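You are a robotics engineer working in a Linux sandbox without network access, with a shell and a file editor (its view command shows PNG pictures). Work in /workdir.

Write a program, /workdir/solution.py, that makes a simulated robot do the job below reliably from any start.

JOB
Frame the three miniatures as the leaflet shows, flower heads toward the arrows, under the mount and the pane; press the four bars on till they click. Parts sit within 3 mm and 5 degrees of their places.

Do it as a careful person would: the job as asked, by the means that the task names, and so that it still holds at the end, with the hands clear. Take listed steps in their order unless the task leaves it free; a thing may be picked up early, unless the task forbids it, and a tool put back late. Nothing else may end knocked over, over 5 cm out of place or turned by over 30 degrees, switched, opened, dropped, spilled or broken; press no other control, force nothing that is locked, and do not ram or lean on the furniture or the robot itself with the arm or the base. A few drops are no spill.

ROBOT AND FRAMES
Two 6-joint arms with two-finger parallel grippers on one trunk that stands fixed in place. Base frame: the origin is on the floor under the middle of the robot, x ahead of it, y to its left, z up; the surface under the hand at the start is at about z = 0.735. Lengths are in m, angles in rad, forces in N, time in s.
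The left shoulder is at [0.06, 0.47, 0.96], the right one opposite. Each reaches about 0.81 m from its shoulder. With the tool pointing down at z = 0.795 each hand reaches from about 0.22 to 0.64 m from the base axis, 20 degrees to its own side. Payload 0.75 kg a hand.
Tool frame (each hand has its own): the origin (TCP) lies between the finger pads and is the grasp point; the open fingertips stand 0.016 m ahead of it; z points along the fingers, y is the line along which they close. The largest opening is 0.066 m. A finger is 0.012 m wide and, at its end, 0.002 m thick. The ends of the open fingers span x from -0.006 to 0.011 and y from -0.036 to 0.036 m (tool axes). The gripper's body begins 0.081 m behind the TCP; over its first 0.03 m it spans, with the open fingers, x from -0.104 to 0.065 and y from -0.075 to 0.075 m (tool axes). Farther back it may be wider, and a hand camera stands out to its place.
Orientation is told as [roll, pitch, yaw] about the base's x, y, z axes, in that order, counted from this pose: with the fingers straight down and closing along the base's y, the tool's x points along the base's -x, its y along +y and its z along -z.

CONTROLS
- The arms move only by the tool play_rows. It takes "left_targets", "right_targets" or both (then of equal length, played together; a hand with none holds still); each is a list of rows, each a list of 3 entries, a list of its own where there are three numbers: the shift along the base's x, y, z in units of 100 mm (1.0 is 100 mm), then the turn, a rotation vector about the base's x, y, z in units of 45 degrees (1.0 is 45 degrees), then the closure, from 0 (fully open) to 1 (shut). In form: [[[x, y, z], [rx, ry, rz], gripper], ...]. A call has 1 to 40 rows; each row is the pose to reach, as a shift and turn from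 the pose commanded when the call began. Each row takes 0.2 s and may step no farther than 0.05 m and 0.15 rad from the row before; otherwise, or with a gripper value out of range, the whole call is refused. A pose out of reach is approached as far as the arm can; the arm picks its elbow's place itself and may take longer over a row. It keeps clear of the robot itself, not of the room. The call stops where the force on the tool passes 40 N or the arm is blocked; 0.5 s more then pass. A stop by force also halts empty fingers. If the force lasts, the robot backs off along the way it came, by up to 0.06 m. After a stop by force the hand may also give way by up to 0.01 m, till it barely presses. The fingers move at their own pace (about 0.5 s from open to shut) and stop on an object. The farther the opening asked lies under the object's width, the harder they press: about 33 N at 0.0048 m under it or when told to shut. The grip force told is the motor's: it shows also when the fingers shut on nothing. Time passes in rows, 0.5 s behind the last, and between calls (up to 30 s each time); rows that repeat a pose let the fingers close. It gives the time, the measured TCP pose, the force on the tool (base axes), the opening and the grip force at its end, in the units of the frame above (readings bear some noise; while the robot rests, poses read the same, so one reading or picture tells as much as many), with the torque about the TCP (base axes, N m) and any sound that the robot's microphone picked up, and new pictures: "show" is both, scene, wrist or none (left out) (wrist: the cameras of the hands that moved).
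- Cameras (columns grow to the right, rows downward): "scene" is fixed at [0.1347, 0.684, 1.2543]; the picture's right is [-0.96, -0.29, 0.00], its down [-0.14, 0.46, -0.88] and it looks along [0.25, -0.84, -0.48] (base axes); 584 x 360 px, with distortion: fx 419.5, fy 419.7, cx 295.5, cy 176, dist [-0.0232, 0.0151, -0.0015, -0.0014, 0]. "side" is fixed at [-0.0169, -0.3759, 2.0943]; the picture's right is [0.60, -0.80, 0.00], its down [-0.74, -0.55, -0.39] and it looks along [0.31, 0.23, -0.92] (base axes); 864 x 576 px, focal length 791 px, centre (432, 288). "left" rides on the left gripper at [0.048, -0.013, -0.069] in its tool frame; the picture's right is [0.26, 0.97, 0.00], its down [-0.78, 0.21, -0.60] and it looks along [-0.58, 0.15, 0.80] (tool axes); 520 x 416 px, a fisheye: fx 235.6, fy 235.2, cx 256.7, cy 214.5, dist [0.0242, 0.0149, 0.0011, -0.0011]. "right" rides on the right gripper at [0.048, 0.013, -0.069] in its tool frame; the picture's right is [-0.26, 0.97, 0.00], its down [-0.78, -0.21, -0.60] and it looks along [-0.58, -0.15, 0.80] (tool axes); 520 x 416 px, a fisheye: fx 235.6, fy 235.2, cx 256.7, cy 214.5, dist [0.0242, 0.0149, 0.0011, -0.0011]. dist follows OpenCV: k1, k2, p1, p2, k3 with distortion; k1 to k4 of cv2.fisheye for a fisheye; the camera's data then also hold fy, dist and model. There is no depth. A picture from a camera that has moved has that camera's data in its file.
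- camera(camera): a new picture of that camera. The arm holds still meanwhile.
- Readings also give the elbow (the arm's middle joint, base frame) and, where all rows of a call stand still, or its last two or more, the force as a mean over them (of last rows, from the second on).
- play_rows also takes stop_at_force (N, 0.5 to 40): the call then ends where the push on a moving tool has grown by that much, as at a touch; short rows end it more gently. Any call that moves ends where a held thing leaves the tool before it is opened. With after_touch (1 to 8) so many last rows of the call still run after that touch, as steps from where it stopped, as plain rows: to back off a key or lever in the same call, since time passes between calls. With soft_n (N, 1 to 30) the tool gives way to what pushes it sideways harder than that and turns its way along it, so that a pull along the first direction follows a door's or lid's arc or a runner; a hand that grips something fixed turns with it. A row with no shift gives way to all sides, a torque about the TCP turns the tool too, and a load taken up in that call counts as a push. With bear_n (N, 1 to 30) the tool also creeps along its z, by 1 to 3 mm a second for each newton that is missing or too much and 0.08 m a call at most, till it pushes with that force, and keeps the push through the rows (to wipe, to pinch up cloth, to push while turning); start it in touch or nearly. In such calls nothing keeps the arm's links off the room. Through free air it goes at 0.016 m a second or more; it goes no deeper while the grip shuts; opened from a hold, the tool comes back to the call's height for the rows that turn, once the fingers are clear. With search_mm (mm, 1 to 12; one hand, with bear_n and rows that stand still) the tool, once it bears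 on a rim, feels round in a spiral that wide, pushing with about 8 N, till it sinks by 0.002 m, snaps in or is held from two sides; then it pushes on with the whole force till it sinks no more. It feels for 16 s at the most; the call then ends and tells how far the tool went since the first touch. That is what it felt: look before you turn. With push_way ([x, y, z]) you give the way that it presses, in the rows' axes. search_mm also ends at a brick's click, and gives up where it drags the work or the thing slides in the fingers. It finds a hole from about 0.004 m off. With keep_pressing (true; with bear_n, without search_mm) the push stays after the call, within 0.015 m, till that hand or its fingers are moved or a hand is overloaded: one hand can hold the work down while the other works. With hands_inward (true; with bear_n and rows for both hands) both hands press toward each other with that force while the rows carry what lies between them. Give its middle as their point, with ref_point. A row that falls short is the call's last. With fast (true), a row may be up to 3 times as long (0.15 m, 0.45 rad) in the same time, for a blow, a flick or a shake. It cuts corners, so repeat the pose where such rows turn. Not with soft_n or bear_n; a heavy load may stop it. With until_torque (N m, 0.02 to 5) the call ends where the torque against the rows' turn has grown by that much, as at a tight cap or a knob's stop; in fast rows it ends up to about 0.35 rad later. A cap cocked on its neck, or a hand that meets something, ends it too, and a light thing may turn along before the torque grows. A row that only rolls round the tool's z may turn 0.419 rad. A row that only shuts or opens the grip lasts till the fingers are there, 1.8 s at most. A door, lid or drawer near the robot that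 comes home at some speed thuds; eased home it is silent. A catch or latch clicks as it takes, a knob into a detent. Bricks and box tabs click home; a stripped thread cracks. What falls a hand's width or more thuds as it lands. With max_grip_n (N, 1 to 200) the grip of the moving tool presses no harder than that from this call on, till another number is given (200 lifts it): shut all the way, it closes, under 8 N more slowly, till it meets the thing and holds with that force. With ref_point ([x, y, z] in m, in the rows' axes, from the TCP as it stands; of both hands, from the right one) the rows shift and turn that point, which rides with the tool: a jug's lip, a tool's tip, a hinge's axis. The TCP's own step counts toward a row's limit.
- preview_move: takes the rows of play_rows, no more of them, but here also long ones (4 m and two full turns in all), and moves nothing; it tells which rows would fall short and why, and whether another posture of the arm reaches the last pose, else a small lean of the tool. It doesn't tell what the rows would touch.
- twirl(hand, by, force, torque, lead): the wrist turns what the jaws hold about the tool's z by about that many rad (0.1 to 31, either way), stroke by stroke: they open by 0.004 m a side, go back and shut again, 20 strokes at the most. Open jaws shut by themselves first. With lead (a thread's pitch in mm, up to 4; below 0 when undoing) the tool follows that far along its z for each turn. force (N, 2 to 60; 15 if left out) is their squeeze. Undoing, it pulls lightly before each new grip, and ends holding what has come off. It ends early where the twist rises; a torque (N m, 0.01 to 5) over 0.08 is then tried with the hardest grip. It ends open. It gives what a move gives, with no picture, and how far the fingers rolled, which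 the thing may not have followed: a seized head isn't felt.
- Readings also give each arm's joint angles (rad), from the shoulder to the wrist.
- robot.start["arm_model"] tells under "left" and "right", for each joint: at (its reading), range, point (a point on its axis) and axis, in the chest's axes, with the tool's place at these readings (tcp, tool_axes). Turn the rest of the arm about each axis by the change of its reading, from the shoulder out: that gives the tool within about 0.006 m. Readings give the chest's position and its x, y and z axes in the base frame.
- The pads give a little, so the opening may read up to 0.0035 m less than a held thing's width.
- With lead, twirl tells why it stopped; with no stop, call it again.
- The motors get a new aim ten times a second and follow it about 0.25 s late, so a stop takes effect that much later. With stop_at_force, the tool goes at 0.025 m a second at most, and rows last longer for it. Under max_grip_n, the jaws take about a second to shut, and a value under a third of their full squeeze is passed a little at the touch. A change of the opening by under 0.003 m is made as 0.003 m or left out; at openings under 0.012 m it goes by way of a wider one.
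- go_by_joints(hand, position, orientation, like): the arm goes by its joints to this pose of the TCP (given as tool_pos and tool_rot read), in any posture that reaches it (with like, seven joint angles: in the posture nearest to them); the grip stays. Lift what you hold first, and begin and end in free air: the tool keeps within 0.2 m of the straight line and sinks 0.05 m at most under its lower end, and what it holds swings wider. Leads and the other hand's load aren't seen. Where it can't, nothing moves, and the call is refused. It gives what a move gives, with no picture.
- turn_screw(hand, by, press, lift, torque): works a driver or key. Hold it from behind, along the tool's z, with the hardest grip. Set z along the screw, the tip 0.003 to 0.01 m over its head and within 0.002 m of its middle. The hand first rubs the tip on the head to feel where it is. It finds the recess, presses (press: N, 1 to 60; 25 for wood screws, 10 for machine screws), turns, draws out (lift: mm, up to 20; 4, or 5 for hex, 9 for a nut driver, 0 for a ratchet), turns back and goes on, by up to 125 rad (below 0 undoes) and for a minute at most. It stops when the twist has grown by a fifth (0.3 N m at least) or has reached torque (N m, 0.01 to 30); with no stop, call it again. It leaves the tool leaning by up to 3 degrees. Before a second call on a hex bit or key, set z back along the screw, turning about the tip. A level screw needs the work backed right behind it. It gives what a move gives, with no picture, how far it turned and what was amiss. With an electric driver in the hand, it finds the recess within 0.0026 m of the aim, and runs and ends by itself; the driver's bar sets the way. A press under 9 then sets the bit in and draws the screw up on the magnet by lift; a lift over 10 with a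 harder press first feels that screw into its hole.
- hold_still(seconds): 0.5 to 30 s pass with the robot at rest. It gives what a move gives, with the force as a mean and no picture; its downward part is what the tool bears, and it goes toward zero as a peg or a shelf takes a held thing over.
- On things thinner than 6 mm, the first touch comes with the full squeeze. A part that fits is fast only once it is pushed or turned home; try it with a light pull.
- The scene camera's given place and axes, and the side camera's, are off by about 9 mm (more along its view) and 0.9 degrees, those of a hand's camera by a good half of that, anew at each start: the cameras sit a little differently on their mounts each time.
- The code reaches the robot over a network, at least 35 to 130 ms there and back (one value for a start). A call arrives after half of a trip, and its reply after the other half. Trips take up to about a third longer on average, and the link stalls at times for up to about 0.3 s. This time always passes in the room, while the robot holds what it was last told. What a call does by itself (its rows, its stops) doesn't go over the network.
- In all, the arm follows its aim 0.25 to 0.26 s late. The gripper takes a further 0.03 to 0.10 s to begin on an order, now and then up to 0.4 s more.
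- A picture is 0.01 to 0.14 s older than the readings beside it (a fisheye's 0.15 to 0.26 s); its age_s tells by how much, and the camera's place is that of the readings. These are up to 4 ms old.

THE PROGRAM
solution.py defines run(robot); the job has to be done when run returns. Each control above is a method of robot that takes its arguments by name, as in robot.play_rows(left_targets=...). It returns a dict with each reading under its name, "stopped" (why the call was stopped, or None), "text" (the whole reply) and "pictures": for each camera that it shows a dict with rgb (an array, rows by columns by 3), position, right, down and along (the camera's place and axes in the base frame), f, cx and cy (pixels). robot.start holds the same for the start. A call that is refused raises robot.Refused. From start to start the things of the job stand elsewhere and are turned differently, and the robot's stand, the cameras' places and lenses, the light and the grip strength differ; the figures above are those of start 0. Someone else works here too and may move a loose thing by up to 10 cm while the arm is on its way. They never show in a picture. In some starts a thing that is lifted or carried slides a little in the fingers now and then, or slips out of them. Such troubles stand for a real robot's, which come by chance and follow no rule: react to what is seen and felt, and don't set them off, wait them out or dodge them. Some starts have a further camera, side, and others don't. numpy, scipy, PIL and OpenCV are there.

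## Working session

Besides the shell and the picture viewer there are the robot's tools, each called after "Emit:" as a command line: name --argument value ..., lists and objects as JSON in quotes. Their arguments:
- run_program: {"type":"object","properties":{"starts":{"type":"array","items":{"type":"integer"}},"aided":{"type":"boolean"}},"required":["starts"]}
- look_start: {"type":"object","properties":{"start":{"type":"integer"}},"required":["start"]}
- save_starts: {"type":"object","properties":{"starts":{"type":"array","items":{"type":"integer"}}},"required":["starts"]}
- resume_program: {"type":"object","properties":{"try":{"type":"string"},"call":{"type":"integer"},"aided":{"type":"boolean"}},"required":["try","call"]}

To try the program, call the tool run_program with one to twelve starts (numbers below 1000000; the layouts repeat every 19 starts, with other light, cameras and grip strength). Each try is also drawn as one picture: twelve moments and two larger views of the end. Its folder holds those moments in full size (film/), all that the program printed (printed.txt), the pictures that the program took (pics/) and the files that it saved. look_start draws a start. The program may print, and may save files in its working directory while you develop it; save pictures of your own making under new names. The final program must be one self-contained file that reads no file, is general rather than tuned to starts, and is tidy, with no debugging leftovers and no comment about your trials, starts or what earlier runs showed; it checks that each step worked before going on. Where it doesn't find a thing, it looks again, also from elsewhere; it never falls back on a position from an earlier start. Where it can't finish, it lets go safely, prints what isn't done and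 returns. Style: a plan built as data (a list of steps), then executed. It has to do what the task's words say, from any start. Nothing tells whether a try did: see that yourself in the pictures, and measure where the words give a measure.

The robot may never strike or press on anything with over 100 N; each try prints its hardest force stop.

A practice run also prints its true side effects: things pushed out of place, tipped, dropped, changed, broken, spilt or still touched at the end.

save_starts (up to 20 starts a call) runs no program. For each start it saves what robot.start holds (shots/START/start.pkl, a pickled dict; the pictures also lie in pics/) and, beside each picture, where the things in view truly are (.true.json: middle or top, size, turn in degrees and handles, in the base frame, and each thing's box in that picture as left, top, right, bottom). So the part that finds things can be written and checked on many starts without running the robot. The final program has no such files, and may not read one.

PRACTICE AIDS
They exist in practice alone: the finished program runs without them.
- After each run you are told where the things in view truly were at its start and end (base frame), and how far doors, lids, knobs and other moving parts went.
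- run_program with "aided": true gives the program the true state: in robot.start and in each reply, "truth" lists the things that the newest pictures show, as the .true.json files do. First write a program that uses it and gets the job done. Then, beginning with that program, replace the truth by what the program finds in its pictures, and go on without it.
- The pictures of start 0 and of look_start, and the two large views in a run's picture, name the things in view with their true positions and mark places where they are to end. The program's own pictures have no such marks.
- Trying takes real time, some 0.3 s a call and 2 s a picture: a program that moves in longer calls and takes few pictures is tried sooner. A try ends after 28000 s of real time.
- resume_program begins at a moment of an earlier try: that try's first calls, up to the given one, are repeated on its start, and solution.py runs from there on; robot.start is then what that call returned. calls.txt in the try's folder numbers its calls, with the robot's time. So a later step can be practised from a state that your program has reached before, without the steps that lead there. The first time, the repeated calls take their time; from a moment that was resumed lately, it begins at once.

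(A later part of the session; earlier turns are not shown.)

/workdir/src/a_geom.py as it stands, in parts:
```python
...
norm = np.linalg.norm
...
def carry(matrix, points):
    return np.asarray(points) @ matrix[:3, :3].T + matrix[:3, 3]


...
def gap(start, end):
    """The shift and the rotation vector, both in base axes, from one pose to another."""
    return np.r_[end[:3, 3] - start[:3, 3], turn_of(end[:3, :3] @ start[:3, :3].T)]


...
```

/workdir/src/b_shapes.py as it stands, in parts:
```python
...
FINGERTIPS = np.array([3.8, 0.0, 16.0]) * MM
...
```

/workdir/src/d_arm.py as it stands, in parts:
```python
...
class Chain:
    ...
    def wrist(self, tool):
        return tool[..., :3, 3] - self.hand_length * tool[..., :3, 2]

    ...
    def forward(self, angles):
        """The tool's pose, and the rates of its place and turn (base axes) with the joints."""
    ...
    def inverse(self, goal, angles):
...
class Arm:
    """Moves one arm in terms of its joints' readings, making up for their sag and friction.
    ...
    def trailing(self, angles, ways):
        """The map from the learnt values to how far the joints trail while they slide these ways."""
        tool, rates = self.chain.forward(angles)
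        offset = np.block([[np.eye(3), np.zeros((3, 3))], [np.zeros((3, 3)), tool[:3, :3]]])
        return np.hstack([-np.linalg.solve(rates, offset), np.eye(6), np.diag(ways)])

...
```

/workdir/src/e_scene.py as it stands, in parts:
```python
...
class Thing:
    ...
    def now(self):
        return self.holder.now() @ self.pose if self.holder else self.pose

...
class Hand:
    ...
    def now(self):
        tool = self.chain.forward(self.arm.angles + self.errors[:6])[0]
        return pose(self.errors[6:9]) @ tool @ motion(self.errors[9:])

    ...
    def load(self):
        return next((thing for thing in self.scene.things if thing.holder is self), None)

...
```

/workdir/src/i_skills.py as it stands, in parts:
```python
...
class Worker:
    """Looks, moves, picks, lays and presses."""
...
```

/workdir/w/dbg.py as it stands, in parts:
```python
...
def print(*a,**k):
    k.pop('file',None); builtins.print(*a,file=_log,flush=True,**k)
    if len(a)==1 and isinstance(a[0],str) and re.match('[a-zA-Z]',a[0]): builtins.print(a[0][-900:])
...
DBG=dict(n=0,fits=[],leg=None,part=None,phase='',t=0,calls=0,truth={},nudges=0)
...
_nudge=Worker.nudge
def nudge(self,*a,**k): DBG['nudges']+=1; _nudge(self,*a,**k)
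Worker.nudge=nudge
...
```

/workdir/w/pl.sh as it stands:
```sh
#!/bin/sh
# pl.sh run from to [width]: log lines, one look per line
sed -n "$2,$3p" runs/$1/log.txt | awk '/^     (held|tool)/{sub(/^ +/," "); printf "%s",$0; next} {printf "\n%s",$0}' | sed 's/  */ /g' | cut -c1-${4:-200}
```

View /workdir/w/a.png

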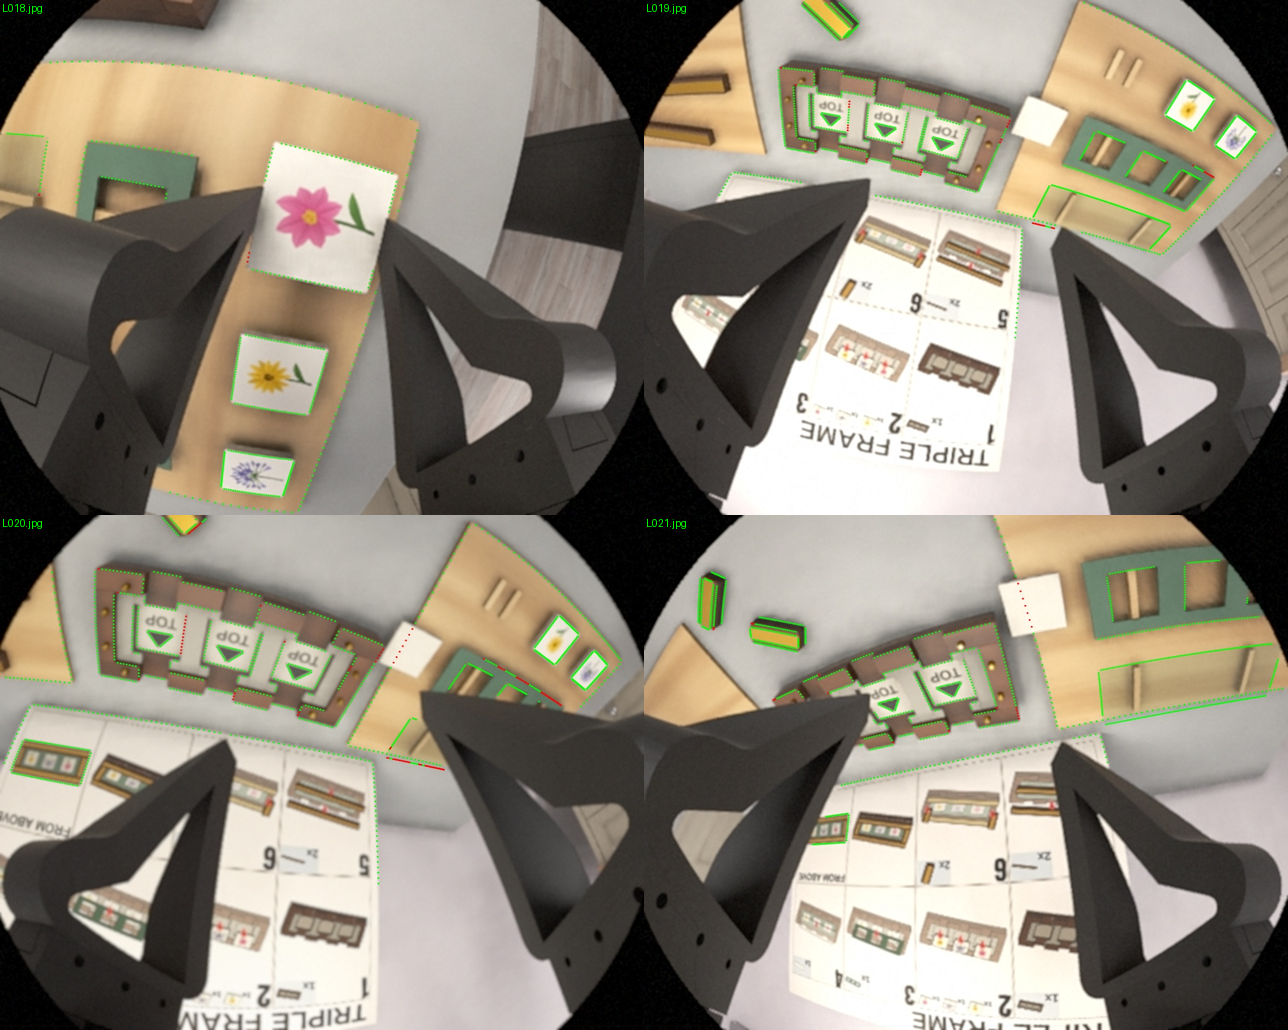

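```bash
cd /workdir; w/pl.sh 017_start84 178 200; echo; n=$(grep -n 'could not reach' runs/017_start84/log.txt | head -1 | cut -d: -f1); w/pl.sh 017_start84 $((n-14)) $((n+30)); echo;  cat src/a_geom.py | sed -n '1,200p' | grep -A12 'def leaning_down'; cat src/d_arm.py
```

```text
 tool [-1.6 -1.7 23.9] [-0.2 -0.1 -0.3] w 66.0
 L82 t=357 c258 n1 frame:37/0.69 pane:83/0.98 tool [-0.2 -0.1 7.7] [0.6 0.2 0.1] w 66.0
 L83 t=359 c261 n2 frame:35/0.67 pane:85/1.00 tool [-0.3 -0.9 0.3] [0.1 0.4 0.1] w 66.0
 L84 t=359 c262 n0 frame:35/0.67 pane:85/1.00 tool [-0.3 -0.9 0.3] [0.1 0.4 0.1] w 66.0
 L85 t=361 c264 n0 pane=:74/1.00 frame:30/0.68 held [-0.7 0.1 -0.4] [ 0.4 0.1 -0.1] w 58.8
 L86 t=363 c266 n0 pane=:139/1.00 frame!:30/0.62 held [-0.7 0.1 -0.4] [ 0.4 0.1 -0.1] w 58.8
== lay pane left grip [ 4.5 0.1 14.4] lean 0 roll -0 on frame from [480.1 368.3 779.3] to [397.6 63.3 757.1]
 >> c267 stopped in row 29 (left hand): the held thing left the tool; the commanded pose is now the measured one
 TRUTH clear pane [395. 69. 761.] 92.0 0
 L87 t=376 c273 n0 frame:196/1.00(1.1mm,0.4d) pane!:0/0.00x0.00 part [ 1.6 -0.4 0. ] [ 0. -0. 0.1] F [ 1.5 -1.6 -6.1] w 65.6
== touch frame [ 30. -39. 25.] left lean 0
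 L88 t=378 c275 n0 frame:122/0.93 pane!:0/0.00
 L89 t=381 c279 n0 frame:127/0.94 pane!:0/0.00
 tips [ 31. -38.2 23.9] z 23.99 F [-3.6, 5.1, 8.9]
== touch frame [ 0. 0. 24.] left lean 0
 L90 t=387 c285 n4 frame:124/1.00 pane!:0/0.00
 L91 t=389 c287 n0 frame:116/0.97 pane!:0/0.00
 tips [ 1.1 0.7 24.2] z 24.20 F [-4.0, 4.3, 9.5]


== touch frame [ 0. 0. 24.] left lean 0
 L93 t=419 c313 n0 frame:121/1.00 pane!:0/0.00
 L94 t=420 c315 n0 frame:112/0.94 pane!:0/0.00
 tips [ 1.1 0.9 23. ] z 23.04 F [-9.8, 12.2, 7.8]

 L95 t=429 c326 n5 frame:122/1.00 pane!:0/0.00
== pick first long bar right grip [-70.5 0. 19. ] lean 0 roll 0 on frame from [ 247.7 -219.4 735.5] to [361.7 61.2 760.4]
 L96 t=444 c334 n0 frame:13/0.83(1.9mm,0.3d) flongW:149/0.90(1.5mm,1.2d) tool [ 4.8 1. 71.6] [-0.8 0.9 0.4] w 32.0
 L97 t=447 c338 n0 frame!:9/0.82 flong:155/0.98(1.6mm,5.4d) tool [-1.1 -0.9 31.1] [-0.3 -5. -0. ] w 32.0
 L98 t=450 c341 n1 frame!:8/0.89 flong:152/0.99 tool [-0.1 -0.4 13.7] [-0.2 0. -0.1] w 32.0
 >> c342 right hand out of reach, approached as far as the arm can: row 1 (row 1: the arm would meet the robot's body; short by 0.006 m and 0.0 rad)
lay the first long bar in: the right hand stopped: it could not reach its goal
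== pick first long bar right grip [-64.3 0. 19.7] lean -5 roll 0 on frame from [ 245.6 -220.1 737.2] to [361.3 61.1 760.4]
 L99 t=459 c346 n1 flong:235/0.99(2.5mm,0.1d) tool [-1.8 -1.2 69.7] [-0.9 -0. 0.8] w 32.0
 L100 t=462 c350 n0 flong:229/1.00 tool [ 2. -4.4 29.6] [-0.1 -0. -0.6] w 32.0
 L101 t=465 c353 n1 flong:231/1.00 tool [-0.1 0. 14.6] [-0.1 0.8 -0.2] w 32.0
 >> c354 right hand out of reach, approached as far as the arm can: row 1 (row 1: the arm would meet the robot's body; short by 0.005 m and 0.0 rad)
lay the first long bar in: the right hand stopped: it could not reach its goal
== pick first long bar right grip [42.1 0. 19.7] lean -5 roll 0 on frame from [ 244.9 -219.4 737. ] to [360.7 61. 760.4]
 L102 t=474 c358 n1 frame:23/0.72 flongW:237/0.96x0.75(2.1mm,2.0d) tool [-2.2 -0.7 68.2] [ 0.5 -3. 0.2] w 32.0
 L103 t=476 c360 n0 frame!:21/0.64 flong:230/0.95x0.67 tool [-1.2 -1.2 30.6] [-0.2 0.3 0.3] w 32.0
 L104 t=479 c363 n1 frame!:25/0.64 flong:211/0.93 tool [ 0.5 -0.1 13.8] [ 0.2 -0. -0.3] w 32.0
 L105 t=487 c372 n8 frame:25/0.74 flong:200/0.92 tool [0.1 0.3 1. ] [0.3 0.2 0.3] w 32.0
 L106 t=489 c374 n1 frame:29/0.72 flong:203/0.93 tool [ 0.7 0.3 -0.4] [ 0.3 0.1 -0.2] w 32.0
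 L107 t=490 c376 n0 flong:110/1.00 held [ 0.1 -0.3 -0.3] [-0.7 -0.4 0.3] w 20.3
 L108 t=492 c378 n0 flong:110/0.99 frame!:7/0.70 held [ 0.2 -0.4 -0.4] [-0.8 -0.3 0.2] w 20.3
== lay first long bar right grip [42.3 0.4 20.1] lean -5 roll 1 on frame from [ 243. -219.9 763.5] to [360.7 61. 760.4]
 L109 t=498 c384 n0 flong=:105/0.95 frame:136/0.90 held [ 0. -0. 0.] [ 0. -0. 0.] part [-0.4 -2.9 38.1] [-0.4 -0.3 -0. ] F [ -9. -13.8 0.5] w 20.3
 L110 t=500 c386 n0 flong=:107/0.96 frame:128/0.95 held [ 0. -0. 0.] [ 0. -0. 0.] part [-0.6 -0.6 20.1] [-0.3 -0.4 -0. ] F [-3.9 -5.7 2.7] w 20.3
 TRUTH clear pane [397. 63. 758.] 93.0 0

# ---------------------------------------------------------------- the arms

FULL_OPENING = 66 * MM
POINTING_DOWN = np.diag([-1.0, 1.0, -1.0])
JOINTS = [0, 1, 3, 4, 5, 6]


def leaning_down(yaw, lean=0.0):
    """The tool's axes with the fingers down, turned about the vertical and leant about the closing line."""
    return turn(Z_AXIS * yaw) @ turn(Y_AXIS * lean) @ POINTING_DOWN


def heading(tool):
    return np.arctan2(-tool[0, 1], tool[1, 1])


class Chain:
    """An arm's kinematics, as its readings have them."""

    def __init__(self, start, side):
        model, chest = start["arm_model"][side], np.array(start["chest position"])
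        self.home = np.array(model["at"])[JOINTS]
        self.pivots = np.array(model["point"])[JOINTS] + chest
        self.axes = unit(np.array(model["axis"])[JOINTS])
        self.ranges = np.array(model["range"])[JOINTS]
        self.tool = pose(model["tcp"] + chest, squared_up(np.array(model["tool_axes"]).T))
        self.shoulder, self.hand_length = self.pivots[1], norm(self.pivots[4] - self.tool[:3, 3])

    def wrist(self, tool):
        return tool[..., :3, 3] - self.hand_length * tool[..., :3, 2]

    def posture(self, tool):
        """Rough joint angles for a tool that points about down."""
        x, y, _ = self.wrist(tool) - self.shoulder
        bearing, way = np.arctan2(y, x), np.sign(self.axes[0, 2])
        return np.array([way * bearing, 0.75, 1.45, 0, 0.95, way * wrapped(bearing - heading(tool))])

    def room(self, angles):
        """How far the joints stand from their nearest stop."""
        return np.minimum(angles - self.ranges[:, 0], self.ranges[:, 1] - angles).min()

    def forward(self, angles):
        """The tool's pose, and the rates of its place and turn (base axes) with the joints."""
        link, pivots, axes = np.eye(4), [], []
        for pivot, axis, angle in zip(self.pivots, self.axes, angles - self.home):
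            pivots.append(carry(link, pivot))
            axes.append(link[:3, :3] @ axis)
            swing = turn(axis * angle)
            link = link @ pose(pivot - swing @ pivot, swing)
        tool = link @ self.tool
        return tool, np.vstack([np.cross(axes, tool[:3, 3] - pivots).T, np.transpose(axes)])

    def inverse(self, goal, angles):
        for _ in range(25):
            tool, rates = self.forward(angles)
            step = np.linalg.solve(rates.T @ rates + 1e-6 * np.eye(6), rates.T @ gap(tool, goal))
            angles = angles + step / max(1, np.abs(step).max() / 0.4)
            if np.abs(step).max() < 1e-4:
                break
        return angles


class Arm:
    """Moves one arm in terms of its joints' readings, making up for their sag and friction.

    A joint trails its command by an amount that depends on the way it slides. A small Kalman filter
    learns the unknown offset of the commanded pose, each joint's sag and each joint's friction.
    """

    def __init__(self, robot, side):
        self.robot, self.side = robot, side
        self.chain = Chain(robot.start, side)
        self.closure, self.snaps = 0.0, 0
        self.take(robot.start)
        self.aim = self.read
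        self.trail = np.r_[0, 0, 8, 0, 0, 0, 0, -19, -6, 0, 0, 0, 2.8, 18, 7, 2.8, 3.5, 3.5] * 1e-3
        self.trail_doubt = np.diag((np.r_[2, 2, 3, 15, 15, 3, 1, 5, 4, 2, 3, 1, 1, 3, 2, 1, 1.5, 1] * 1e-3) ** 2)

    def take(self, reply):
        axes = Rotation.from_euler("xyz", reply[f"{self.side}_tool_rot"]).as_matrix() @ POINTING_DOWN
        self.read = pose(reply[f"{self.side}_tool_pos"], axes)
        self.angles = self.chain.inverse(self.read, np.array(reply[f"{self.side}_joint angles"])[JOINTS])
        self.opening = reply[f"{self.side}_grip_width"]
        self.snaps += "snap" in reply["text"]
        self.reply = reply

    def trailing(self, angles, ways):
        """The map from the learnt values to how far the joints trail while they slide these ways."""
        tool, rates = self.chain.forward(angles)
        offset = np.block([[np.eye(3), np.zeros((3, 3))], [np.zeros((3, 3)), tool[:3, :3]]])
        return np.hstack([-np.linalg.solve(rates, offset), np.eye(6), np.diag(ways)])

    def aim_for(self, angles, ways):
        return self.chain.forward(angles + self.trailing(angles, ways) @ self.trail)[0]

    def play(self, aims):
        """Commands the poses one after another, with rows between them. Tells whether all were played."""
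        rows, last = [], self.aim
        for aim in aims:
            step = gap(last, aim)
            count = int(max(norm(step[:3]) / 0.045, norm(step[3:]) / 0.14)) + 1
            rows += [moved(last, step * k / count) for k in range(1, count + 1)]
            last = aim
        for first in range(0, len(rows), 40):
            batch = rows[first:first + 40]
            steps = [gap(self.aim, row) for row in batch]
            targets = [[list(step[:3] * 10), list(step[3:] / (45 * DEG)), self.closure] for step in steps]
            self.take(self.robot.play_rows(**{f"{self.side}_targets": targets}))
            self.aim = batch[-1]
            if self.reply["stopped"] or "out of reach" in self.reply["text"]:
                self.aim = self.aim_for(self.angles, np.zeros(6))
                self.trail_doubt[:6, :6] += spread(8, 1)
                return False
        return True

    def learn(self, before, ways):
        swing = np.abs(self.angles - before)
        self.trail_doubt[6:12, 6:12] += np.diag(0.001 ** 2 + (swing.max() * np.r_[2, 10, 10, 3, 5, 2] * 1e-3) ** 2)
        self.trail_doubt[12:, 12:] += np.diag((0.02 + 0.2 * swing.max()) ** 2 * self.trail[12:] ** 2)
        rows = self.trailing(self.angles, ways)
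        surprise = self.chain.inverse(self.aim, self.angles) - self.angles - rows @ self.trail
        noise = np.where(np.abs(ways) > 0.9, 0.001 + 0.1 * np.minimum(swing, 0.02), 2 * self.trail[12:] + 0.003)
        gain = self.trail_doubt @ rows.T @ inv(rows @ self.trail_doubt @ rows.T + np.diag(noise ** 2))
        self.trail = self.trail + gain @ surprise
        self.trail_doubt = self.trail_doubt - gain @ rows @ self.trail_doubt

    def follow(self, path, free=True):
        """Runs through joint angles, a row each. In free air it learns from where it comes to rest."""
        before, aims = self.angles, []
        for last, angles in zip([before] + path[:-1], path):
            ways = np.clip((angles - last) / 2e-4, -1, 1)
            aims.append(self.aim_for(angles, ways))
        arrived = self.play(aims + aims[-1:])
        if arrived and free:
            self.learn(before, ways)
        return arrived
```

```bash
cd /workdir; ls runs/017_start87 | grep -v '^L' ; cat w/dev.py; cat w/st.py | head -40; for r in runs/01[5-7]*; do awk '/^== pick (pane|mount)/{p=1; printf "\n%s %s %s lean %s:", FILENAME, $3, $4, $(NF>0?0:0)==""?"":"" } /^== (lay|touch)/{p=0} p&&/^ L/{printf " %s", $4} p&&/^     tool/{gsub(/[\[\]]/,""); printf "(%s,%s)", $3,$4}' $r/log.txt; done | sed 's/runs.//; s/.log.txt//' | cut -c1-170
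```

```text
calls.txt
film
film.png
log.txt
pics
printed.txt
solution.py
import sys,pickle,glob,time,json; sys.path.insert(0,'/workdir/w')
for f in sorted(glob.glob('/workdir/src/[a-y]_*.py')): exec(compile(open(f).read(),f,'exec'))
np.set_printoptions(suppress=True,precision=2,linewidth=200)
from kin import rmat,Kin,J6
def campose(d): return pose(d['position'],squared_up(np.array([d['right'],d['down'],d['along']]).T))
def draw(v,items,s=2,gamma=.7):
    im=cv2.resize((255*(v.rgb[...,::-1].clip(0,255)/255)**gamma).astype(np.uint8),None,fx=s,fy=s,interpolation=cv2.INTER_CUBIC)
    m=cv2.resize(v.clear.astype(np.uint8),None,fx=s,fy=s,interpolation=cv2.INTER_NEAREST)
    cv2.drawContours(im,cv2.findContours(m,cv2.RETR_LIST,cv2.CHAIN_APPROX_NONE)[0],-1,(255,120,0),1)
    for it in items:
        sh,at=it[:2]; hid=it[2] if len(it)>2 else ()
        idx,px,n,c,w=v.edges(sh,at,hid)
        if not len(idx): continue
        o,st=v.steps(px,n,c,2,1.0); ok=((np.abs(o)<.7)&(st>0)).any(1)
        for p,k in zip(px,ok): cv2.circle(im,tuple(np.rint(((p+.5)*s-.5)*16).astype(int)),16 if s>1.5 else 8,(0,255,0) if k else (0,0,255),-1,cv2.LINE_AA,4)
    return im
def sheet(ims,out,cols=3):
    ims=list(ims)
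    while len(ims)%cols and len(ims)>cols: ims.append(ims[0]*0)
    cv2.imwrite(out,np.vstack([np.hstack(ims[k:k+cols]) for k in range(0,len(ims),cols)]))
def toolpose(r,h): return pose(r[h+'_tool_pos'],rmat(r[h+'_tool_rot']))
def lenses(st):
    o={}
    for h in('left','right'):
        o[h]=Lens(st['pictures'][h],toolpose(st,h)); assert o[h].calibrate(st['pictures'][h]['rgb'],st[h+'_grip_width'])
    return o
import re,sys,glob,numpy as np
H={'mini':(21,21),'mount':(95,30),'pane':(95,30),'long':(85,0),'short':(15,0)}
R={}
for f in sys.argv[1:]:
    t=open(f+'/log.txt').read().replace('\n     ',' ')
    seq=[];kind=None
    for l in t.split('\n'):
        if l.startswith('== lay'): kind=next(k for k in H if k in l.split('grip')[0]) if 'on frame' in l else None; seq=[]
        elif l.startswith('=='): kind=None
        m=re.search(r' n(\d+) .*part \[([^]]*)\] \[([^]]*)\]',l)
        if kind and m:
            p=np.array(m[2].split(),float);r=np.array(m[3].split(),float); y=abs(r[2])*np.pi/180
            seq.append((int(m[1]),abs(p[0])+y*H[kind][1],abs(p[1])+y*H[kind][0],p[2]))
        if kind and '->lower' in l:
            k=len(seq)
            while k>0 and seq[k-1][0]==1 and (k<2 or seq[k-1][3]<seq[k-2][3]+1.5) and len(seq)-k<10: k-=1
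            R.setdefault(kind,[]).append(('T' if 'True' in l else 'F')+' '+' '.join('%.1f/%.1f@%.1f'%s[1:] for s in seq[k:][:4])); seq=[]
for k,v in R.items():
    print(k,sum(x[0]=='T' for x in v),'of',len(v))
    for x in v:
        if x[0]=='F' or k in('long','pane'): print('  ',x)

015_start60 mount left lean : n0(-5.9,71.5) n0(-0.2,26.) n3(0.,8.9) n6(0.,0.3) n0(-0.,0.3) n0 n0
015_start60 mount right lean : n0(-0.3,71.) n0(-0.5,24.1) n1(1.,9.1) n4(0.2,0.3) n0(0.3,0.3) n0 n0
015_start60 pane left lean : n0(0.2,56.4) n0(-1.,29.2) n0(0.6,7.3) n1(-0.4,1.) n7(-0.7,0.7) n0 n0
015_start60 pane right lean : n0(-4.2,67.3) n0(1.4,25.3) n0(0.4,7.6) n8(-0.1,-1.5) n4(0.1,0.9) n0 n0
015_start62 mount left lean : n0(2.7,68.5) n0(-1.7,25.5) n0(0.2,9.5) n1(-0.1,0.1) n0(-0.2,0.1) n0 n0
015_start62 pane left lean : n0(1.6,78.9) n0(0.4,23.4) n0(0.5,7.8) n2(0.4,-0.4) n0(0.5,-0.3) n0 n0
015_start64 mount left lean : n0(-1.2,80.6) n0(-0.4,25.3) n0(0.4,8.9) n4(0.3,-0.5) n0(0.4,-0.5) n0 n0
015_start64 pane left lean : n0(-0.8,79.9) n0(-0.2,23.6) n0(0.8,8.3) n1(-0.2,-0.5) n0(-0.1,-0.6) n0 n0
015_start67 mount left lean : n0(-2.9,82.4) n0(1.2,24.4) n0(-0.6,8.6) n8(-0.4,-0.6) n0(-0.2,-0.7) n0 n0
015_start67 pane left lean : n0(-1.8,80.9) n0(-0.1,23.2) n2(-0.4,6.8) n8(0.3,0.6) n0(0.3,0.6) n0 n0
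015_start69 mount left lean : n0(0.8,67.7) n0(-1.1,28.) n1(0.5,8.3) n1(0.5,-0.9) n0(0.5,-1.) n0 n0
015_start69 pane left lean : n0(-0.2,81.5) n0(-0.3,22.7) n0(-0.1,8.2) n4(0.5,-0.1) n0(0.4,0.) n0 n0
016_start76 mount left lean : n0(2.9,66.7) n0(-1.2,25.7) n1(0.8,10.1) n8(-0.6,-0.1) n1(-1.,0.3) n0 n0
016_start76 pane left lean : n0(-1.5,81.7) n0(-0.4,22.7) n1(-0.3,8.7) n1(-0.4,-0.3) n0(-0.4,-0.4) n0 n0
016_start92 mount left lean : n0(-0.1,68.) n0(0.5,23.5) n1(0.2,8.3) n8(-1.3,2.) n8(-1.3,1.5) n0 n0
016_start92 pane left lean : n0(1.5,79.9) n0(-0.2,21.8) n0(-0.2,6.8) n8(0.,-1.4) n1(-0.4,-0.9) n0 n0
017_start78 mount left lean : n0(-0.8,70.8) n0(-1.5,25.9) n1(-0.5,8.6) n1(-0.,-0.3) n0(0.2,-0.4) n0 n0
017_start78 pane left lean : n0(-0.2,81.5) n0(-0.8,23.) n1(0.3,7.3) n2(-0.2,-0.3) n0(-0.2,-0.3) n0 n0
017_start82 mount left lean : n0(2.,64.9) n0(-0.1,25.1) n0(-0.2,9.5) n1(-0.2,-0.2) n0(-0.3,-0.3) n0 n0
017_start82 mount left lean : n0(0.1,71.7) n0(-0.6,24.3) n0(-0.3,10.1) n8(-0.7,2.6) n8(-0.7,2.6) n0 n0
017_start82 pane left lean : n0(-0.5,80.9) n0(1.7,20.4) n1(0.1,8.1) n4(0.,0.2) n0(-0.,0.2) n0 n0
017_start84 mount left lean : n0(1.7,80.) n0(-0.2,20.5) n2(0.3,9.5) n6(-0.6,-0.5) n0(-0.6,-0.5) n0 n0
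017_start84 pane left lean : n0(0.6,78.8) n0(-1.7,23.9) n1(-0.1,7.7) n2(-0.9,0.3) n0(-0.9,0.3) n0 n0
017_start87 mount left lean : n0(1.1,71.3) n0(0.2,20.6) n3(-0.7,9.6) n8(-0.8,-0.4) n0(-0.8,-0.3) n0 n0
017_start87 mount right lean : n0(-4.2,66.7) n0(2.7,25.1) n0(-0.8,8.5) n8(0.3,1.) n8(0.6,1.1) n0 n0
017_start87 pane left lean : n0(-1.4,64.6) n0(-1.7,23.5) n1(-0.6,6.8) n8(0.7,-2.7) n7(0.1,0.4) n0 n0 n0 n0 n0 n0 n0 n0 n0 n0 n0 n0 n0 n0 n0 n0 n0 n0 n0 n0 n0 n0 n0 n0 n0 
017_start89 mount left lean : n0(1.8,69.7) n0(-0.9,25.9) n1(-0.4,9.2) n8(-0.,0.9) n4(-0.1,0.5) n0 n0
017_start89 pane left lean : n0(-1.7,79.9) n0(0.4,24.4) n1(-0.7,9.) n8(0.6,-0.6) n8(0.3,-0.7) n0 n0
017_start93 mount right lean : n0(-2.7,71.) n0(2.4,24.6) n0(0.1,9.2) n8(0.3,1.6) n2(-0.,-0.4) n0 n0
017_start93 pane left lean : n0(1.8,63.5) n0(2.8,22.4) n1(0.7,9.2) n7(-0.7,-0.6) n0(-0.7,-0.5) n0 n0
017_start94 mount left lean : n0(-1.7,85.5) n0(-0.3,25.) n1(-0.,9.6) n5(0.8,0.4) n0(0.7,0.5) n0 n0
017_start94 pane left lean : n0(-2.1,77.6) n0(0.1,22.9) n0(0.3,8.6) n2(0.3,-0.2) n0(0.3,-0.2) n0 n0
```

```bash
cd /workdir; cp -r src w/old4; python3 - <<'E'
s=open('w/dbg.py').read()
s=s.replace("""def nudge(self,*a,**k): DBG['nudges']+=1; _nudge(self,*a,**k)""","""def nudge(self,hand,goal,*a,**k):
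    DBG['nudges']+=1; _nudge(self,hand,goal,*a,**k)
    if DBG['phase']=='pick' and isinstance(DBG['part'],Sheet):
        R=DBG['part'].now()[:3,:3].T; print('   ~ %.1f %.1f %.1f'%tuple(R@(carry(hand.now(),FINGERTIPS)-carry(goal,FINGERTIPS))*1e3),end='')""")
open('w/dbg.py','w').write(s)
open('w/x9.py','w').write('''
_pk=Worker.pick
def pk(self,part,leg):
    try: _pk(self,part,leg)
    finally:
        if part is self.kit.pane: raise ValueError("stop")
Worker.pick=pk
''')
E
cat w/mk.sh; w/mk.sh w/dbg.py w/x9.py
```

```text
#!/bin/bash
# mk.sh test.py : solution.py = sources + test
cd /workdir; python3 - "$@" <<'P'
import sys,glob,re
s='\n\n\n'.join(open(f).read().strip() for f in sorted(glob.glob('src/[a-y]_*.py'))+sys.argv[1:])+'\n'
open('solution.py','w').write(re.sub(r'\n{4,}','\n\n\n',s))
P
python3 -c "import ast;ast.parse(open('/workdir/solution.py').read())"
```

Emit:
run_program --starts '[87]' --aided true

```text
start 87: the program ran to its end; ended at 446 s after 364 calls; force stops 0; side effects: none; picture: runs/018_start87/film.png
truly, at the start (base frame, m): triple picture frame middle [0.491, -0.13, 0.751], turned -107.0 degrees; pink cosmos miniature middle [0.425, 0.075, 0.749], turned -89.0 degrees; purple agapanthus miniature middle [0.422, 0.235, 0.749], turned -89.0 degrees; yellow daisy miniature middle [0.424, 0.155, 0.749], turned -89.0 degrees; green window mount middle [0.509, 0.156, 0.75], turned -89.0 degrees; clear pane middle [0.599, 0.158, 0.75], turned -89.0 degrees; long frame bar middle [0.54, -0.487, 0.747], turned 90.0 degrees; long frame bar middle [0.503, -0.422, 0.747], turned -93.0 degrees; short frame bar middle [0.442, -0.491, 0.747], turned -137.0 degrees; short frame bar middle [0.36, -0.315, 0.747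], turned -126.0 degrees; board for frame bars middle [0.478, -0.421, 0.738], turned -93.0 degrees; board for pictures middle [0.509, 0.156, 0.742], turned -89.0 degrees; leaflet middle [0.716, -0.11, 0.882], turned -90.0 degrees
truly, at the end (base frame, m): triple picture frame middle [0.49, -0.131, 0.751], turned -107.0 degrees; pink cosmos miniature middle [0.508, -0.073, 0.752], turned -107.0 degrees; purple agapanthus miniature middle [0.49, -0.131, 0.752], turned -107.0 degrees; yellow daisy miniature middle [0.474, -0.188, 0.752], turned -107.0 degrees; green window mount middle [0.491, -0.132, 0.756], turned -107.0 degrees; clear pane middle [0.599, 0.151, 0.771], turned -89.0 degrees; long frame bar middle [0.54, -0.487, 0.747], turned 90.0 degrees; long frame bar middle [0.503, -0.422, 0.747], turned -93.0 degrees; short frame bar middle [0.442, -0.491, 0.747], turned -137.0 degrees; short frame bar middle [0.36, -0.315, 0.747], turned -126.0 degrees; board for pictures middle [0.542, 0.152, 0.742], turned -93.0 degrees; board for frame bars middle [0.478, -0.421, 0.738], turned -93.0 degrees; leaflet middle [0.72, -0.111, 0.882], turned -91.0 degrees
 ~~~~~~~~~~^^^^^^^^^^^^^^^^^^^^^^^^^^^^^^^^^^
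  File "solution.py", line 1593, in grasp
    self.lose(thing, "was not caught by the jaws")
    ~~~~~~~~~^^^^^^^^^^^^^^^^^^^^^^^^^^^^^^^^^^^^^
  File "solution.py", line 1497, in lose
    raise Trouble(f"the {thing.name} {reason}")
<run_path>.Trouble: the pane was not caught by the jaws

During handling of the above exception, another exception occurred:

Traceback (most recent call last):
  File "solution.py", line 2075, in run
    try: _run(Spy(robot))
         ~~~~^^^^^^^^^^^^
  File "solution.py", line 1962, in run
    step.attempt()
    ~~~~~~~~~~~~^^
  File "solution.py", line 1849, in bring
    self.pick(part, self.next_leg(part))
    ~~~~~~~~~^^^^^^^^^^^^^^^^^^^^^^^^^^^
  File "solution.py", line 2084, in pk
    if part is self.kit.pane: raise ValueError("stop")
                              ^^^^^^^^^^^^^^^^^^^^^^^^
ValueError: stop

robot time 446 real 565 cpu 96 looks 113
```

```bash
cd /workdir; n=$(grep -n '== pick mount' runs/018_start87/log.txt | head -1 | cut -d: -f1); w/pl.sh 018_start87 $n 1000 260 | grep -E '~|==|TRUTH'
```

```text
== pick mount left grip [-5.2 0. 13. ] lean 5 roll 0 on other board from [504.3 163.4 749.4] to [420.5 121.5 745.5]
 ~ 0.8 0.3 -0.3 L87 t=352 c274 n1 mount:207/1.00 tool [ 0.5 -0.8 -0.5] [ 0. -0.2 0. ] w 65.7
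== lay mount left grip [-4.3 -0.1 12.4] lean 5 roll -0 on other board from [504.4 164.7 767.7] to [420.6 121.5 745.5]
 TRUTH green window mount [426. 114. 747.] -89.0 0
== pick mount right grip [68.3 0. 11.5] lean 30 roll 0 on frame from [421.9 120.6 746.8] to [ 488.9 -123.2 755.2]
 ~ -0.0 -0.3 -0.2 L98 t=384 c301 n1 frame:31/1.00 mount:185/0.90 tool [-0.4 0.2 9.1] [ 0.4 -0. -0. ] w 65.7
 ~ 0.6 0.2 -0.2 L99 t=387 c305 n1 frame:25/1.00 mount:175/0.90 tool [-0.1 -0.7 -0.7] [ 0.3 -0.2 0.1] w 65.7
== lay mount right grip [68.8 -0.1 10.3] lean 29 roll -0 on frame from [417.8 117.5 761.4] to [ 489. -123.2 755.2]
 TRUTH green window mount [ 491. -132. 756.] -107.0 0
== pick pane left grip [-69. 0. 13.4] lean 20 roll 0 on other board from [594.5 166.1 748.9] to [420.5 121.6 745.4]
 ~ -1.8 -4.0 -8.2 ~ -1.4 -2.3 -7.5 ~ -0.4 -0.5 -2.2 ~ 0.5 -0.3 -0.1 L111 t=427 c344 n4 pane:90/1.00 tool [-0.1 -0.3 7.2] [-0.7 0.1 -0.1] w 66.0
 ~ 1.3 2.9 3.3 ~ -0.8 -1.6 -0.9 ~ -0.3 0.9 0.3 ~ -0.9 -0.4 1.0 ~ -0.7 0.4 1.1 ~ -0.7 0.5 0.9 ~ -0.7 0.5 0.8 ~ -0.8 0.4 0.7 TRUTH clear pane [584. 156. 754.] -96.0 18
 ~ 0.0 -0.6 -1.8 ~ 0.1 1.0 1.0 ~ -0.6 -1.1 -1.5 ~ -0.0 1.6 -0.6 ~ -0.0 -1.8 -0.6 ~ 0.6 1.2 -0.2 ~ 0.0 0.3 -0.2 ~ 0.4 1.4 1.4 L113 t=444 c362 n8 pane!:10/0.11 tool [ 1.3 -0.2 1.3] [-0.6 -0. 0.2] w 66.0
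 ~~~^^^^^^^^^^^^^^^
 ~^^^^^^^^^^^^^^^
 ~~~~~~~~~~^^^^^^^^^^^^^^^^^^^^^^^^^^^^^^^^^^
 ~~~~~~~~~^^^^^^^^^^^^^^^^^^^^^^^^^^^^^^^^^^^^^
 ~~~~^^^^^^^^^^^^
 ~~~~~~~~~~~~^^
 ~~~~~~~~~^^^^^^^^^^^^^^^^^^^^^^^^^^^
```

```bash
cd /workdir; cat >> w/dbg.py <<'E'
_follow=Arm.follow
MOVES=[]
def follow(self,path,free=True):
    b,tr=self.angles,self.trail.copy(); ok=_follow(self,path,free)
    MOVES.append(dict(side=self.side,call=DBG['calls'],n=len(path),free=free,before=b,prev=([b]+list(path))[-2],goal=path[-1],got=self.angles,cmd=self.chain.inverse(self.aim,self.angles),trail=tr,lead=self.trailing(self.angles,np.zeros(6))@tr,reach=norm(self.chain.wrist(self.read)-self.chain.shoulder),err=gap(self.chain.forward(path[-1])[0],self.read),ok=ok))
    if len(MOVES)%5==0 or DBG['phase']=='pick': pickle.dump(MOVES,open('moves.pkl','wb'))
    return ok
Arm.follow=follow
E
w/mk.sh w/dbg.py w/x9.py
```

```text
(no output)
```

Emit:
run_program --starts '[87]' --aided true

```text
start 87: the program ran to its end; ended at 619 s after 531 calls; force stops 0; side effects: frame pane is still touched; picture: runs/019_start87/film.png
truly, at the start (base frame, m): triple picture frame middle [0.491, -0.13, 0.751], turned -107.0 degrees; pink cosmos miniature middle [0.425, 0.075, 0.749], turned -89.0 degrees; purple agapanthus miniature middle [0.422, 0.235, 0.749], turned -89.0 degrees; yellow daisy miniature middle [0.424, 0.155, 0.749], turned -89.0 degrees; green window mount middle [0.509, 0.156, 0.75], turned -89.0 degrees; clear pane middle [0.599, 0.158, 0.75], turned -89.0 degrees; long frame bar middle [0.54, -0.487, 0.747], turned 90.0 degrees; long frame bar middle [0.503, -0.422, 0.747], turned -93.0 degrees; short frame bar middle [0.442, -0.491, 0.747], turned -137.0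 degrees; short frame bar middle [0.36, -0.315, 0.747], turned -126.0 degrees; board for frame bars middle [0.478, -0.421, 0.738], turned -93.0 degrees; board for pictures middle [0.509, 0.156, 0.742], turned -89.0 degrees; leaflet middle [0.716, -0.11, 0.882], turned -90.0 degrees
truly, at the end (base frame, m): triple picture frame middle [0.492, -0.13, 0.751], turned -107.0 degrees; pink cosmos miniature middle [0.509, -0.073, 0.752], turned -107.0 degrees; purple agapanthus miniature middle [0.492, -0.13, 0.752], turned -107.0 degrees; yellow daisy miniature middle [0.474, -0.188, 0.752], turned -107.0 degrees; green window mount middle [0.491, -0.13, 0.756], turned -107.0 degrees; clear pane middle [0.604, 0.157, 0.782], turned -90.0 degrees; long frame bar middle [0.54, -0.487, 0.747], turned 90.0 degrees; long frame bar middle [0.503, -0.422, 0.747], turned -93.0 degrees; short frame bar middle [0.442, -0.491, 0.747], turned -137.0 degrees; short frame bar middle [0.36, -0.315, 0.747], turned -126.0 degrees; board for pictures middle [0.509, 0.156, 0.742], turned -89.0 degrees; board for frame bars middle [0.478, -0.421, 0.738], turned -93.0 degrees; leaflet middle [0.716, -0.11, 0.882], turned -90.0 degrees
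lay the mount in: the mount was not caught by the jaws
Traceback (most recent call last):
  File "solution.py", line 2075, in run
    try: _run(Spy(robot))
         ~~~~^^^^^^^^^^^^
  File "solution.py", line 1962, in run
    step.attempt()
    ~~~~~~~~~~~~^^
  File "solution.py", line 1849, in bring
    self.pick(part, self.next_leg(part))
    ~~~~~~~~~^^^^^^^^^^^^^^^^^^^^^^^^^^^
  File "solution.py", line 2092, in pk
    if part is self.kit.pane: raise ValueError("stop")
                              ^^^^^^^^^^^^^^^^^^^^^^^^
ValueError: stop

robot time 619 real 763 cpu 117 looks 134
```

```bash
cd /workdir; cat > w/mv.py <<'E'
import pickle,sys,numpy as np
np.set_printoptions(suppress=True,precision=0,linewidth=220)
M=pickle.load(open(f'runs/{sys.argv[1]}/moves.pkl','rb'))
f=lambda a:' '.join('%4.0f'%x for x in a*1e3)
for m in M:
    if int(sys.argv[2])<=m['call']<=int(sys.argv[3]):
        print('c%d %s n%-2d %s r%.3f q2 %.3f'%(m['call'],m['side'][0],m['n'],'F' if m['free'] else ' ',m['reach'],m['got'][1]),'| step',f(m['goal']-m['prev']),'| miss',f(m['got']-m['goal']),'| cmd-got',f(m['cmd']-m['got']),'| fr',f(m['trail'][13:15]),'ld',f(m['lead'][1:3]),'| %.1f %.1f %.1f'%tuple(m['err'][:3]*1e3))
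E
n=$(grep -n '== pick pane' runs/019_start87/log.txt | head -1 | cut -d: -f1); w/pl.sh 019_start87 $n $((n+12)) 260; c=$(sed -n "$((n+1))p" runs/019_start87/log.txt | grep -oE ' c[0-9]+' | tr -d ' c'); python3 w/mv.py 019_start87 $((c-6)) 10000
```

```text
== pick pane left grip [-69. 0. 13.4] lean 20 roll 0 on other board from [594.6 165.6 748.8] to [420.6 121.1 745.5]
 L128 t=592 c500 n0 paneW:93/1.00(1.1mm,0.7d) tool [-5.4 5.7 62.7] [-0. 1.4 0. ] w 66.0
 L129 t=593 c502 n0 pane:89/1.00 tool [-1.9 -2.7 23.3] [ 0.5 0.6 -0.1] w 66.0
 ~ 0.9 0.7 -2.8 ~ -0.4 -1.2 -2.5 ~ -0.0 0.2 0.9 L130 t=598 c507 n3 pane:90/1.00 tool [ 0.2 -0.2 8.7] [ 0.5 -0.2 0.2] w 66.0
 ~ -0.5 -1.7 -1.4 ~ 0.9 4.6 4.8 ~ 0.9 1.3 2.1 ~ 0.2 -0.2 0.7 ~ -0.3 0.6 2.2 ~ -0.2 0.9 2.3 ~ -0.5 0.6 0.9 ~ -0.4 0.6 1.0 L131 t=606 c516 n8 pane:56/0.64 tool [0.3 0.1 1.6] [ 0.9 -0.4 -0.3] w 66.0
 ~ -0.3 -0.4 -3.1 ~ -0.2 1.6 0.9 ~ 0.1 -1.1 -1.1 ~ 0.8 1.4 1.4 ~ 0.9 1.9 1.5 ~ 0.8 1.7 1.3 ~ 0.7 1.5 1.2 ~ 0.8 1.5 1.0 L132 t=614 c525 n8 pane:67/0.78 tool [ 1.5 -1. 1.5] [ 0.1 -0.2 -0. ] w 66.0
 L133 t=616 c527 n0 pane:76/0.94(1.2mm,0.8d) held [ 1.1 0.1 -0.7] [ 0.7 -0.5 -0.5] w 58.7
c494 r n2  F r0.440 q2 0.574 | step    0  -38   -3  -30   35   37 | miss    2    0    9   -4   -8    3 | cmd-got   -6  -37    4   42  -11  -42 | fr   18    1 ld  -19   14 | -1.7 -1.2 -2.5
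c496 r n18 F r0.292 q2 -0.279 | step  -43  -54   24    3    4 -161 | miss    1  -26    3    4   -7    2 | cmd-got    3   -2    5   -9   -4    9 | fr   18    3 ld  -11    6 | 1.3 0.8 5.5
c497 l n14 F r0.558 q2 0.881 | step   36  102 -170   13   10  159 | miss   -5    4   37   -1  -16   -9 | cmd-got    4   41  -63   20   25   -1 | fr   19    3 ld   26  -24 | -5.5 5.2 -13.5
c501 l n2  F r0.559 q2 0.956 | step    5   36   -3    3  -44  -12 | miss    6    3   -4   -3    6    8 | cmd-got   -3   41  -66   22   20  -12 | fr   18    3 ld   26  -67 | -2.0 -2.7 -1.1
c503 l n2  F r0.559 q2 0.984 | step   -4   10    7    7  -21  -13 | miss    4    9  -14    0   10    6 | cmd-got   -7   35  -50   21   13  -15 | fr   18    3 ld   26  -67 | -0.4 -2.7 -0.9
c504 l n1  F r0.558 q2 0.985 | step    0  -11   19  -10  -18    0 | miss   -0   12  -13    2    3    3 | cmd-got   -4   -7  -37   17   16  -13 | fr   17    8 ld   23  -59 | 0.9 -0.8 -3.2
c505 l n1  F r0.558 q2 0.982 | step    0   -7    0   -5   10    0 | miss   -0    4    4    1   -2    3 | cmd-got   -4  -11  -58   17   26  -13 | fr   23   10 ld   16  -54 | -1.2 0.5 -3.2
c506 l n1  F r0.558 q2 0.976 | step    0   -5    0    0    0    0 | miss    0   -0   -0   -1   -1    1 | cmd-got   -4   -9  -53   19   23  -11 | fr   24   10 ld   15  -53 | 0.3 -0.0 0.3
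c508 l n1    r0.558 q2 0.993 | step    0   14    0    3  -12   -9 | miss    1    3   -1   -3    5    1 | cmd-got   -5   36  -54   23   14  -13 | fr   24   10 ld   15  -55 | -1.4 0.4 -1.9
c509 l n1    r0.561 q2 0.994 | step    0    0   -6    0    0    0 | miss   -1    1  -17   -3    4    1 | cmd-got   -4   15  -47   21   18  -11 | fr   24   10 ld   15  -55 | 4.2 -0.6 4.5
c510 l n1    r0.560 q2 0.994 | step    0    0   15    4    0    0 | miss    1   -0   -4    0   -0   -2 | cmd-got   -5   15  -41   20   23   -9 | fr   24   10 ld   15  -55 | 1.2 -0.7 1.4
c511 l n1    r0.559 q2 0.995 | step    0    0    5    0    0    5 | miss   -0    1   -2   -1    2    4 | cmd-got   -4   15  -44   20   20  -13 | fr   24   10 ld   15  -55 | -0.0 0.2 0.0
c512 l n1    r0.560 q2 0.994 | step    0    0    0    0    0   -2 | miss    0   -1   -4   -5    3    9 | cmd-got   -4   17  -52   23   19  -20 | fr   24   10 ld   15  -55 | 0.7 0.4 1.5
c513 l n1    r0.560 q2 0.994 | step    0    0    7    5   -8  -11 | miss   -1    1   -8   -3    8    8 | cmd-got   -4   15  -38   23   11  -20 | fr   24   10 ld   15  -55 | 0.8 0.2 1.7
c514 l n1    r0.559 q2 0.995 | step    0    0    7    5   -7   -9 | miss    0    1   -5   -6    4   10 | cmd-got   -5   14  -41   26   16  -22 | fr   24   10 ld   15  -55 | 0.5 0.5 0.4
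c515 l n1    r0.559 q2 0.994 | step    0    0    0    3    0  -11 | miss   -0   -1    2   -2   -2   -1 | cmd-got   -4   16  -57   22   24  -11 | fr   24   10 ld   15  -55 | 0.1 0.5 -0.1
c517 l n1    r0.559 q2 1.004 | step   -5    5    0   19    0  -10 | miss   -0    5   -0    1   -2   -2 | cmd-got   -6   34  -56   18   25   -9 | fr   24   10 ld   16  -56 | -0.4 0.3 -3.0
c518 l n1    r0.560 q2 1.002 | step    0   -5    0    0    3    3 | miss   -0    3   -9   -4    5    2 | cmd-got   -4  -11  -46   22   22  -10 | fr   24   10 ld   16  -56 | 1.5 0.1 0.9
c519 l n1    r0.560 q2 1.004 | step    0    0    5    4    0    0 | miss    0    2   -1    1    5   -2 | cmd-got   -5   14  -46   19   19   -8 | fr   24   10 ld   16  -56 | -1.1 -0.2 -0.9
c520 l n1    r0.560 q2 1.002 | step    0    0    0    0   -6    0 | miss   -0   -2   -4    1    2    1 | cmd-got   -4   18  -52   17   18  -11 | fr   24   10 ld   16  -56 | 1.2 -0.4 2.4
c521 l n1    r0.561 q2 1.003 | step    0    0    5    0    0    0 | miss    0    1   -8   -1    0    1 | cmd-got   -4   15  -39   18   23  -11 | fr   24   10 ld   16  -56 | 1.9 -0.5 1.6
c522 l n1    r0.560 q2 1.002 | step    0    0    6    0    0    0 | miss   -0   -1   -4    0   -1   -1 | cmd-got   -4   17  -42   18   24   -9 | fr   24   10 ld   16  -56 | 1.6 -0.4 1.7
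c523 l n1    r0.560 q2 1.002 | step    0    0    6    0    0    0 | miss   -0   -1   -4    0   -1   -1 | cmd-got   -4   17  -43   18   24   -9 | fr   24   10 ld   16  -56 | 1.4 -0.4 1.6
c524 l n1    r0.560 q2 1.003 | step    0    0    5    0    0    0 | miss    0    1   -7    0    2    0 | cmd-got   -4   15  -40   18   22  -10 | fr   24   10 ld   16  -56 | 1.5 -0.5 1.3
c528 l n2  F r0.563 q2 0.959 | step    0  -25   -3   -5   26   11 | miss   -1    9  -24   -8   12   11 | cmd-got   -4  -19  -36   25   11  -20 | fr   24   10 ld   14  -51 | 3.1 0.3 1.6
```

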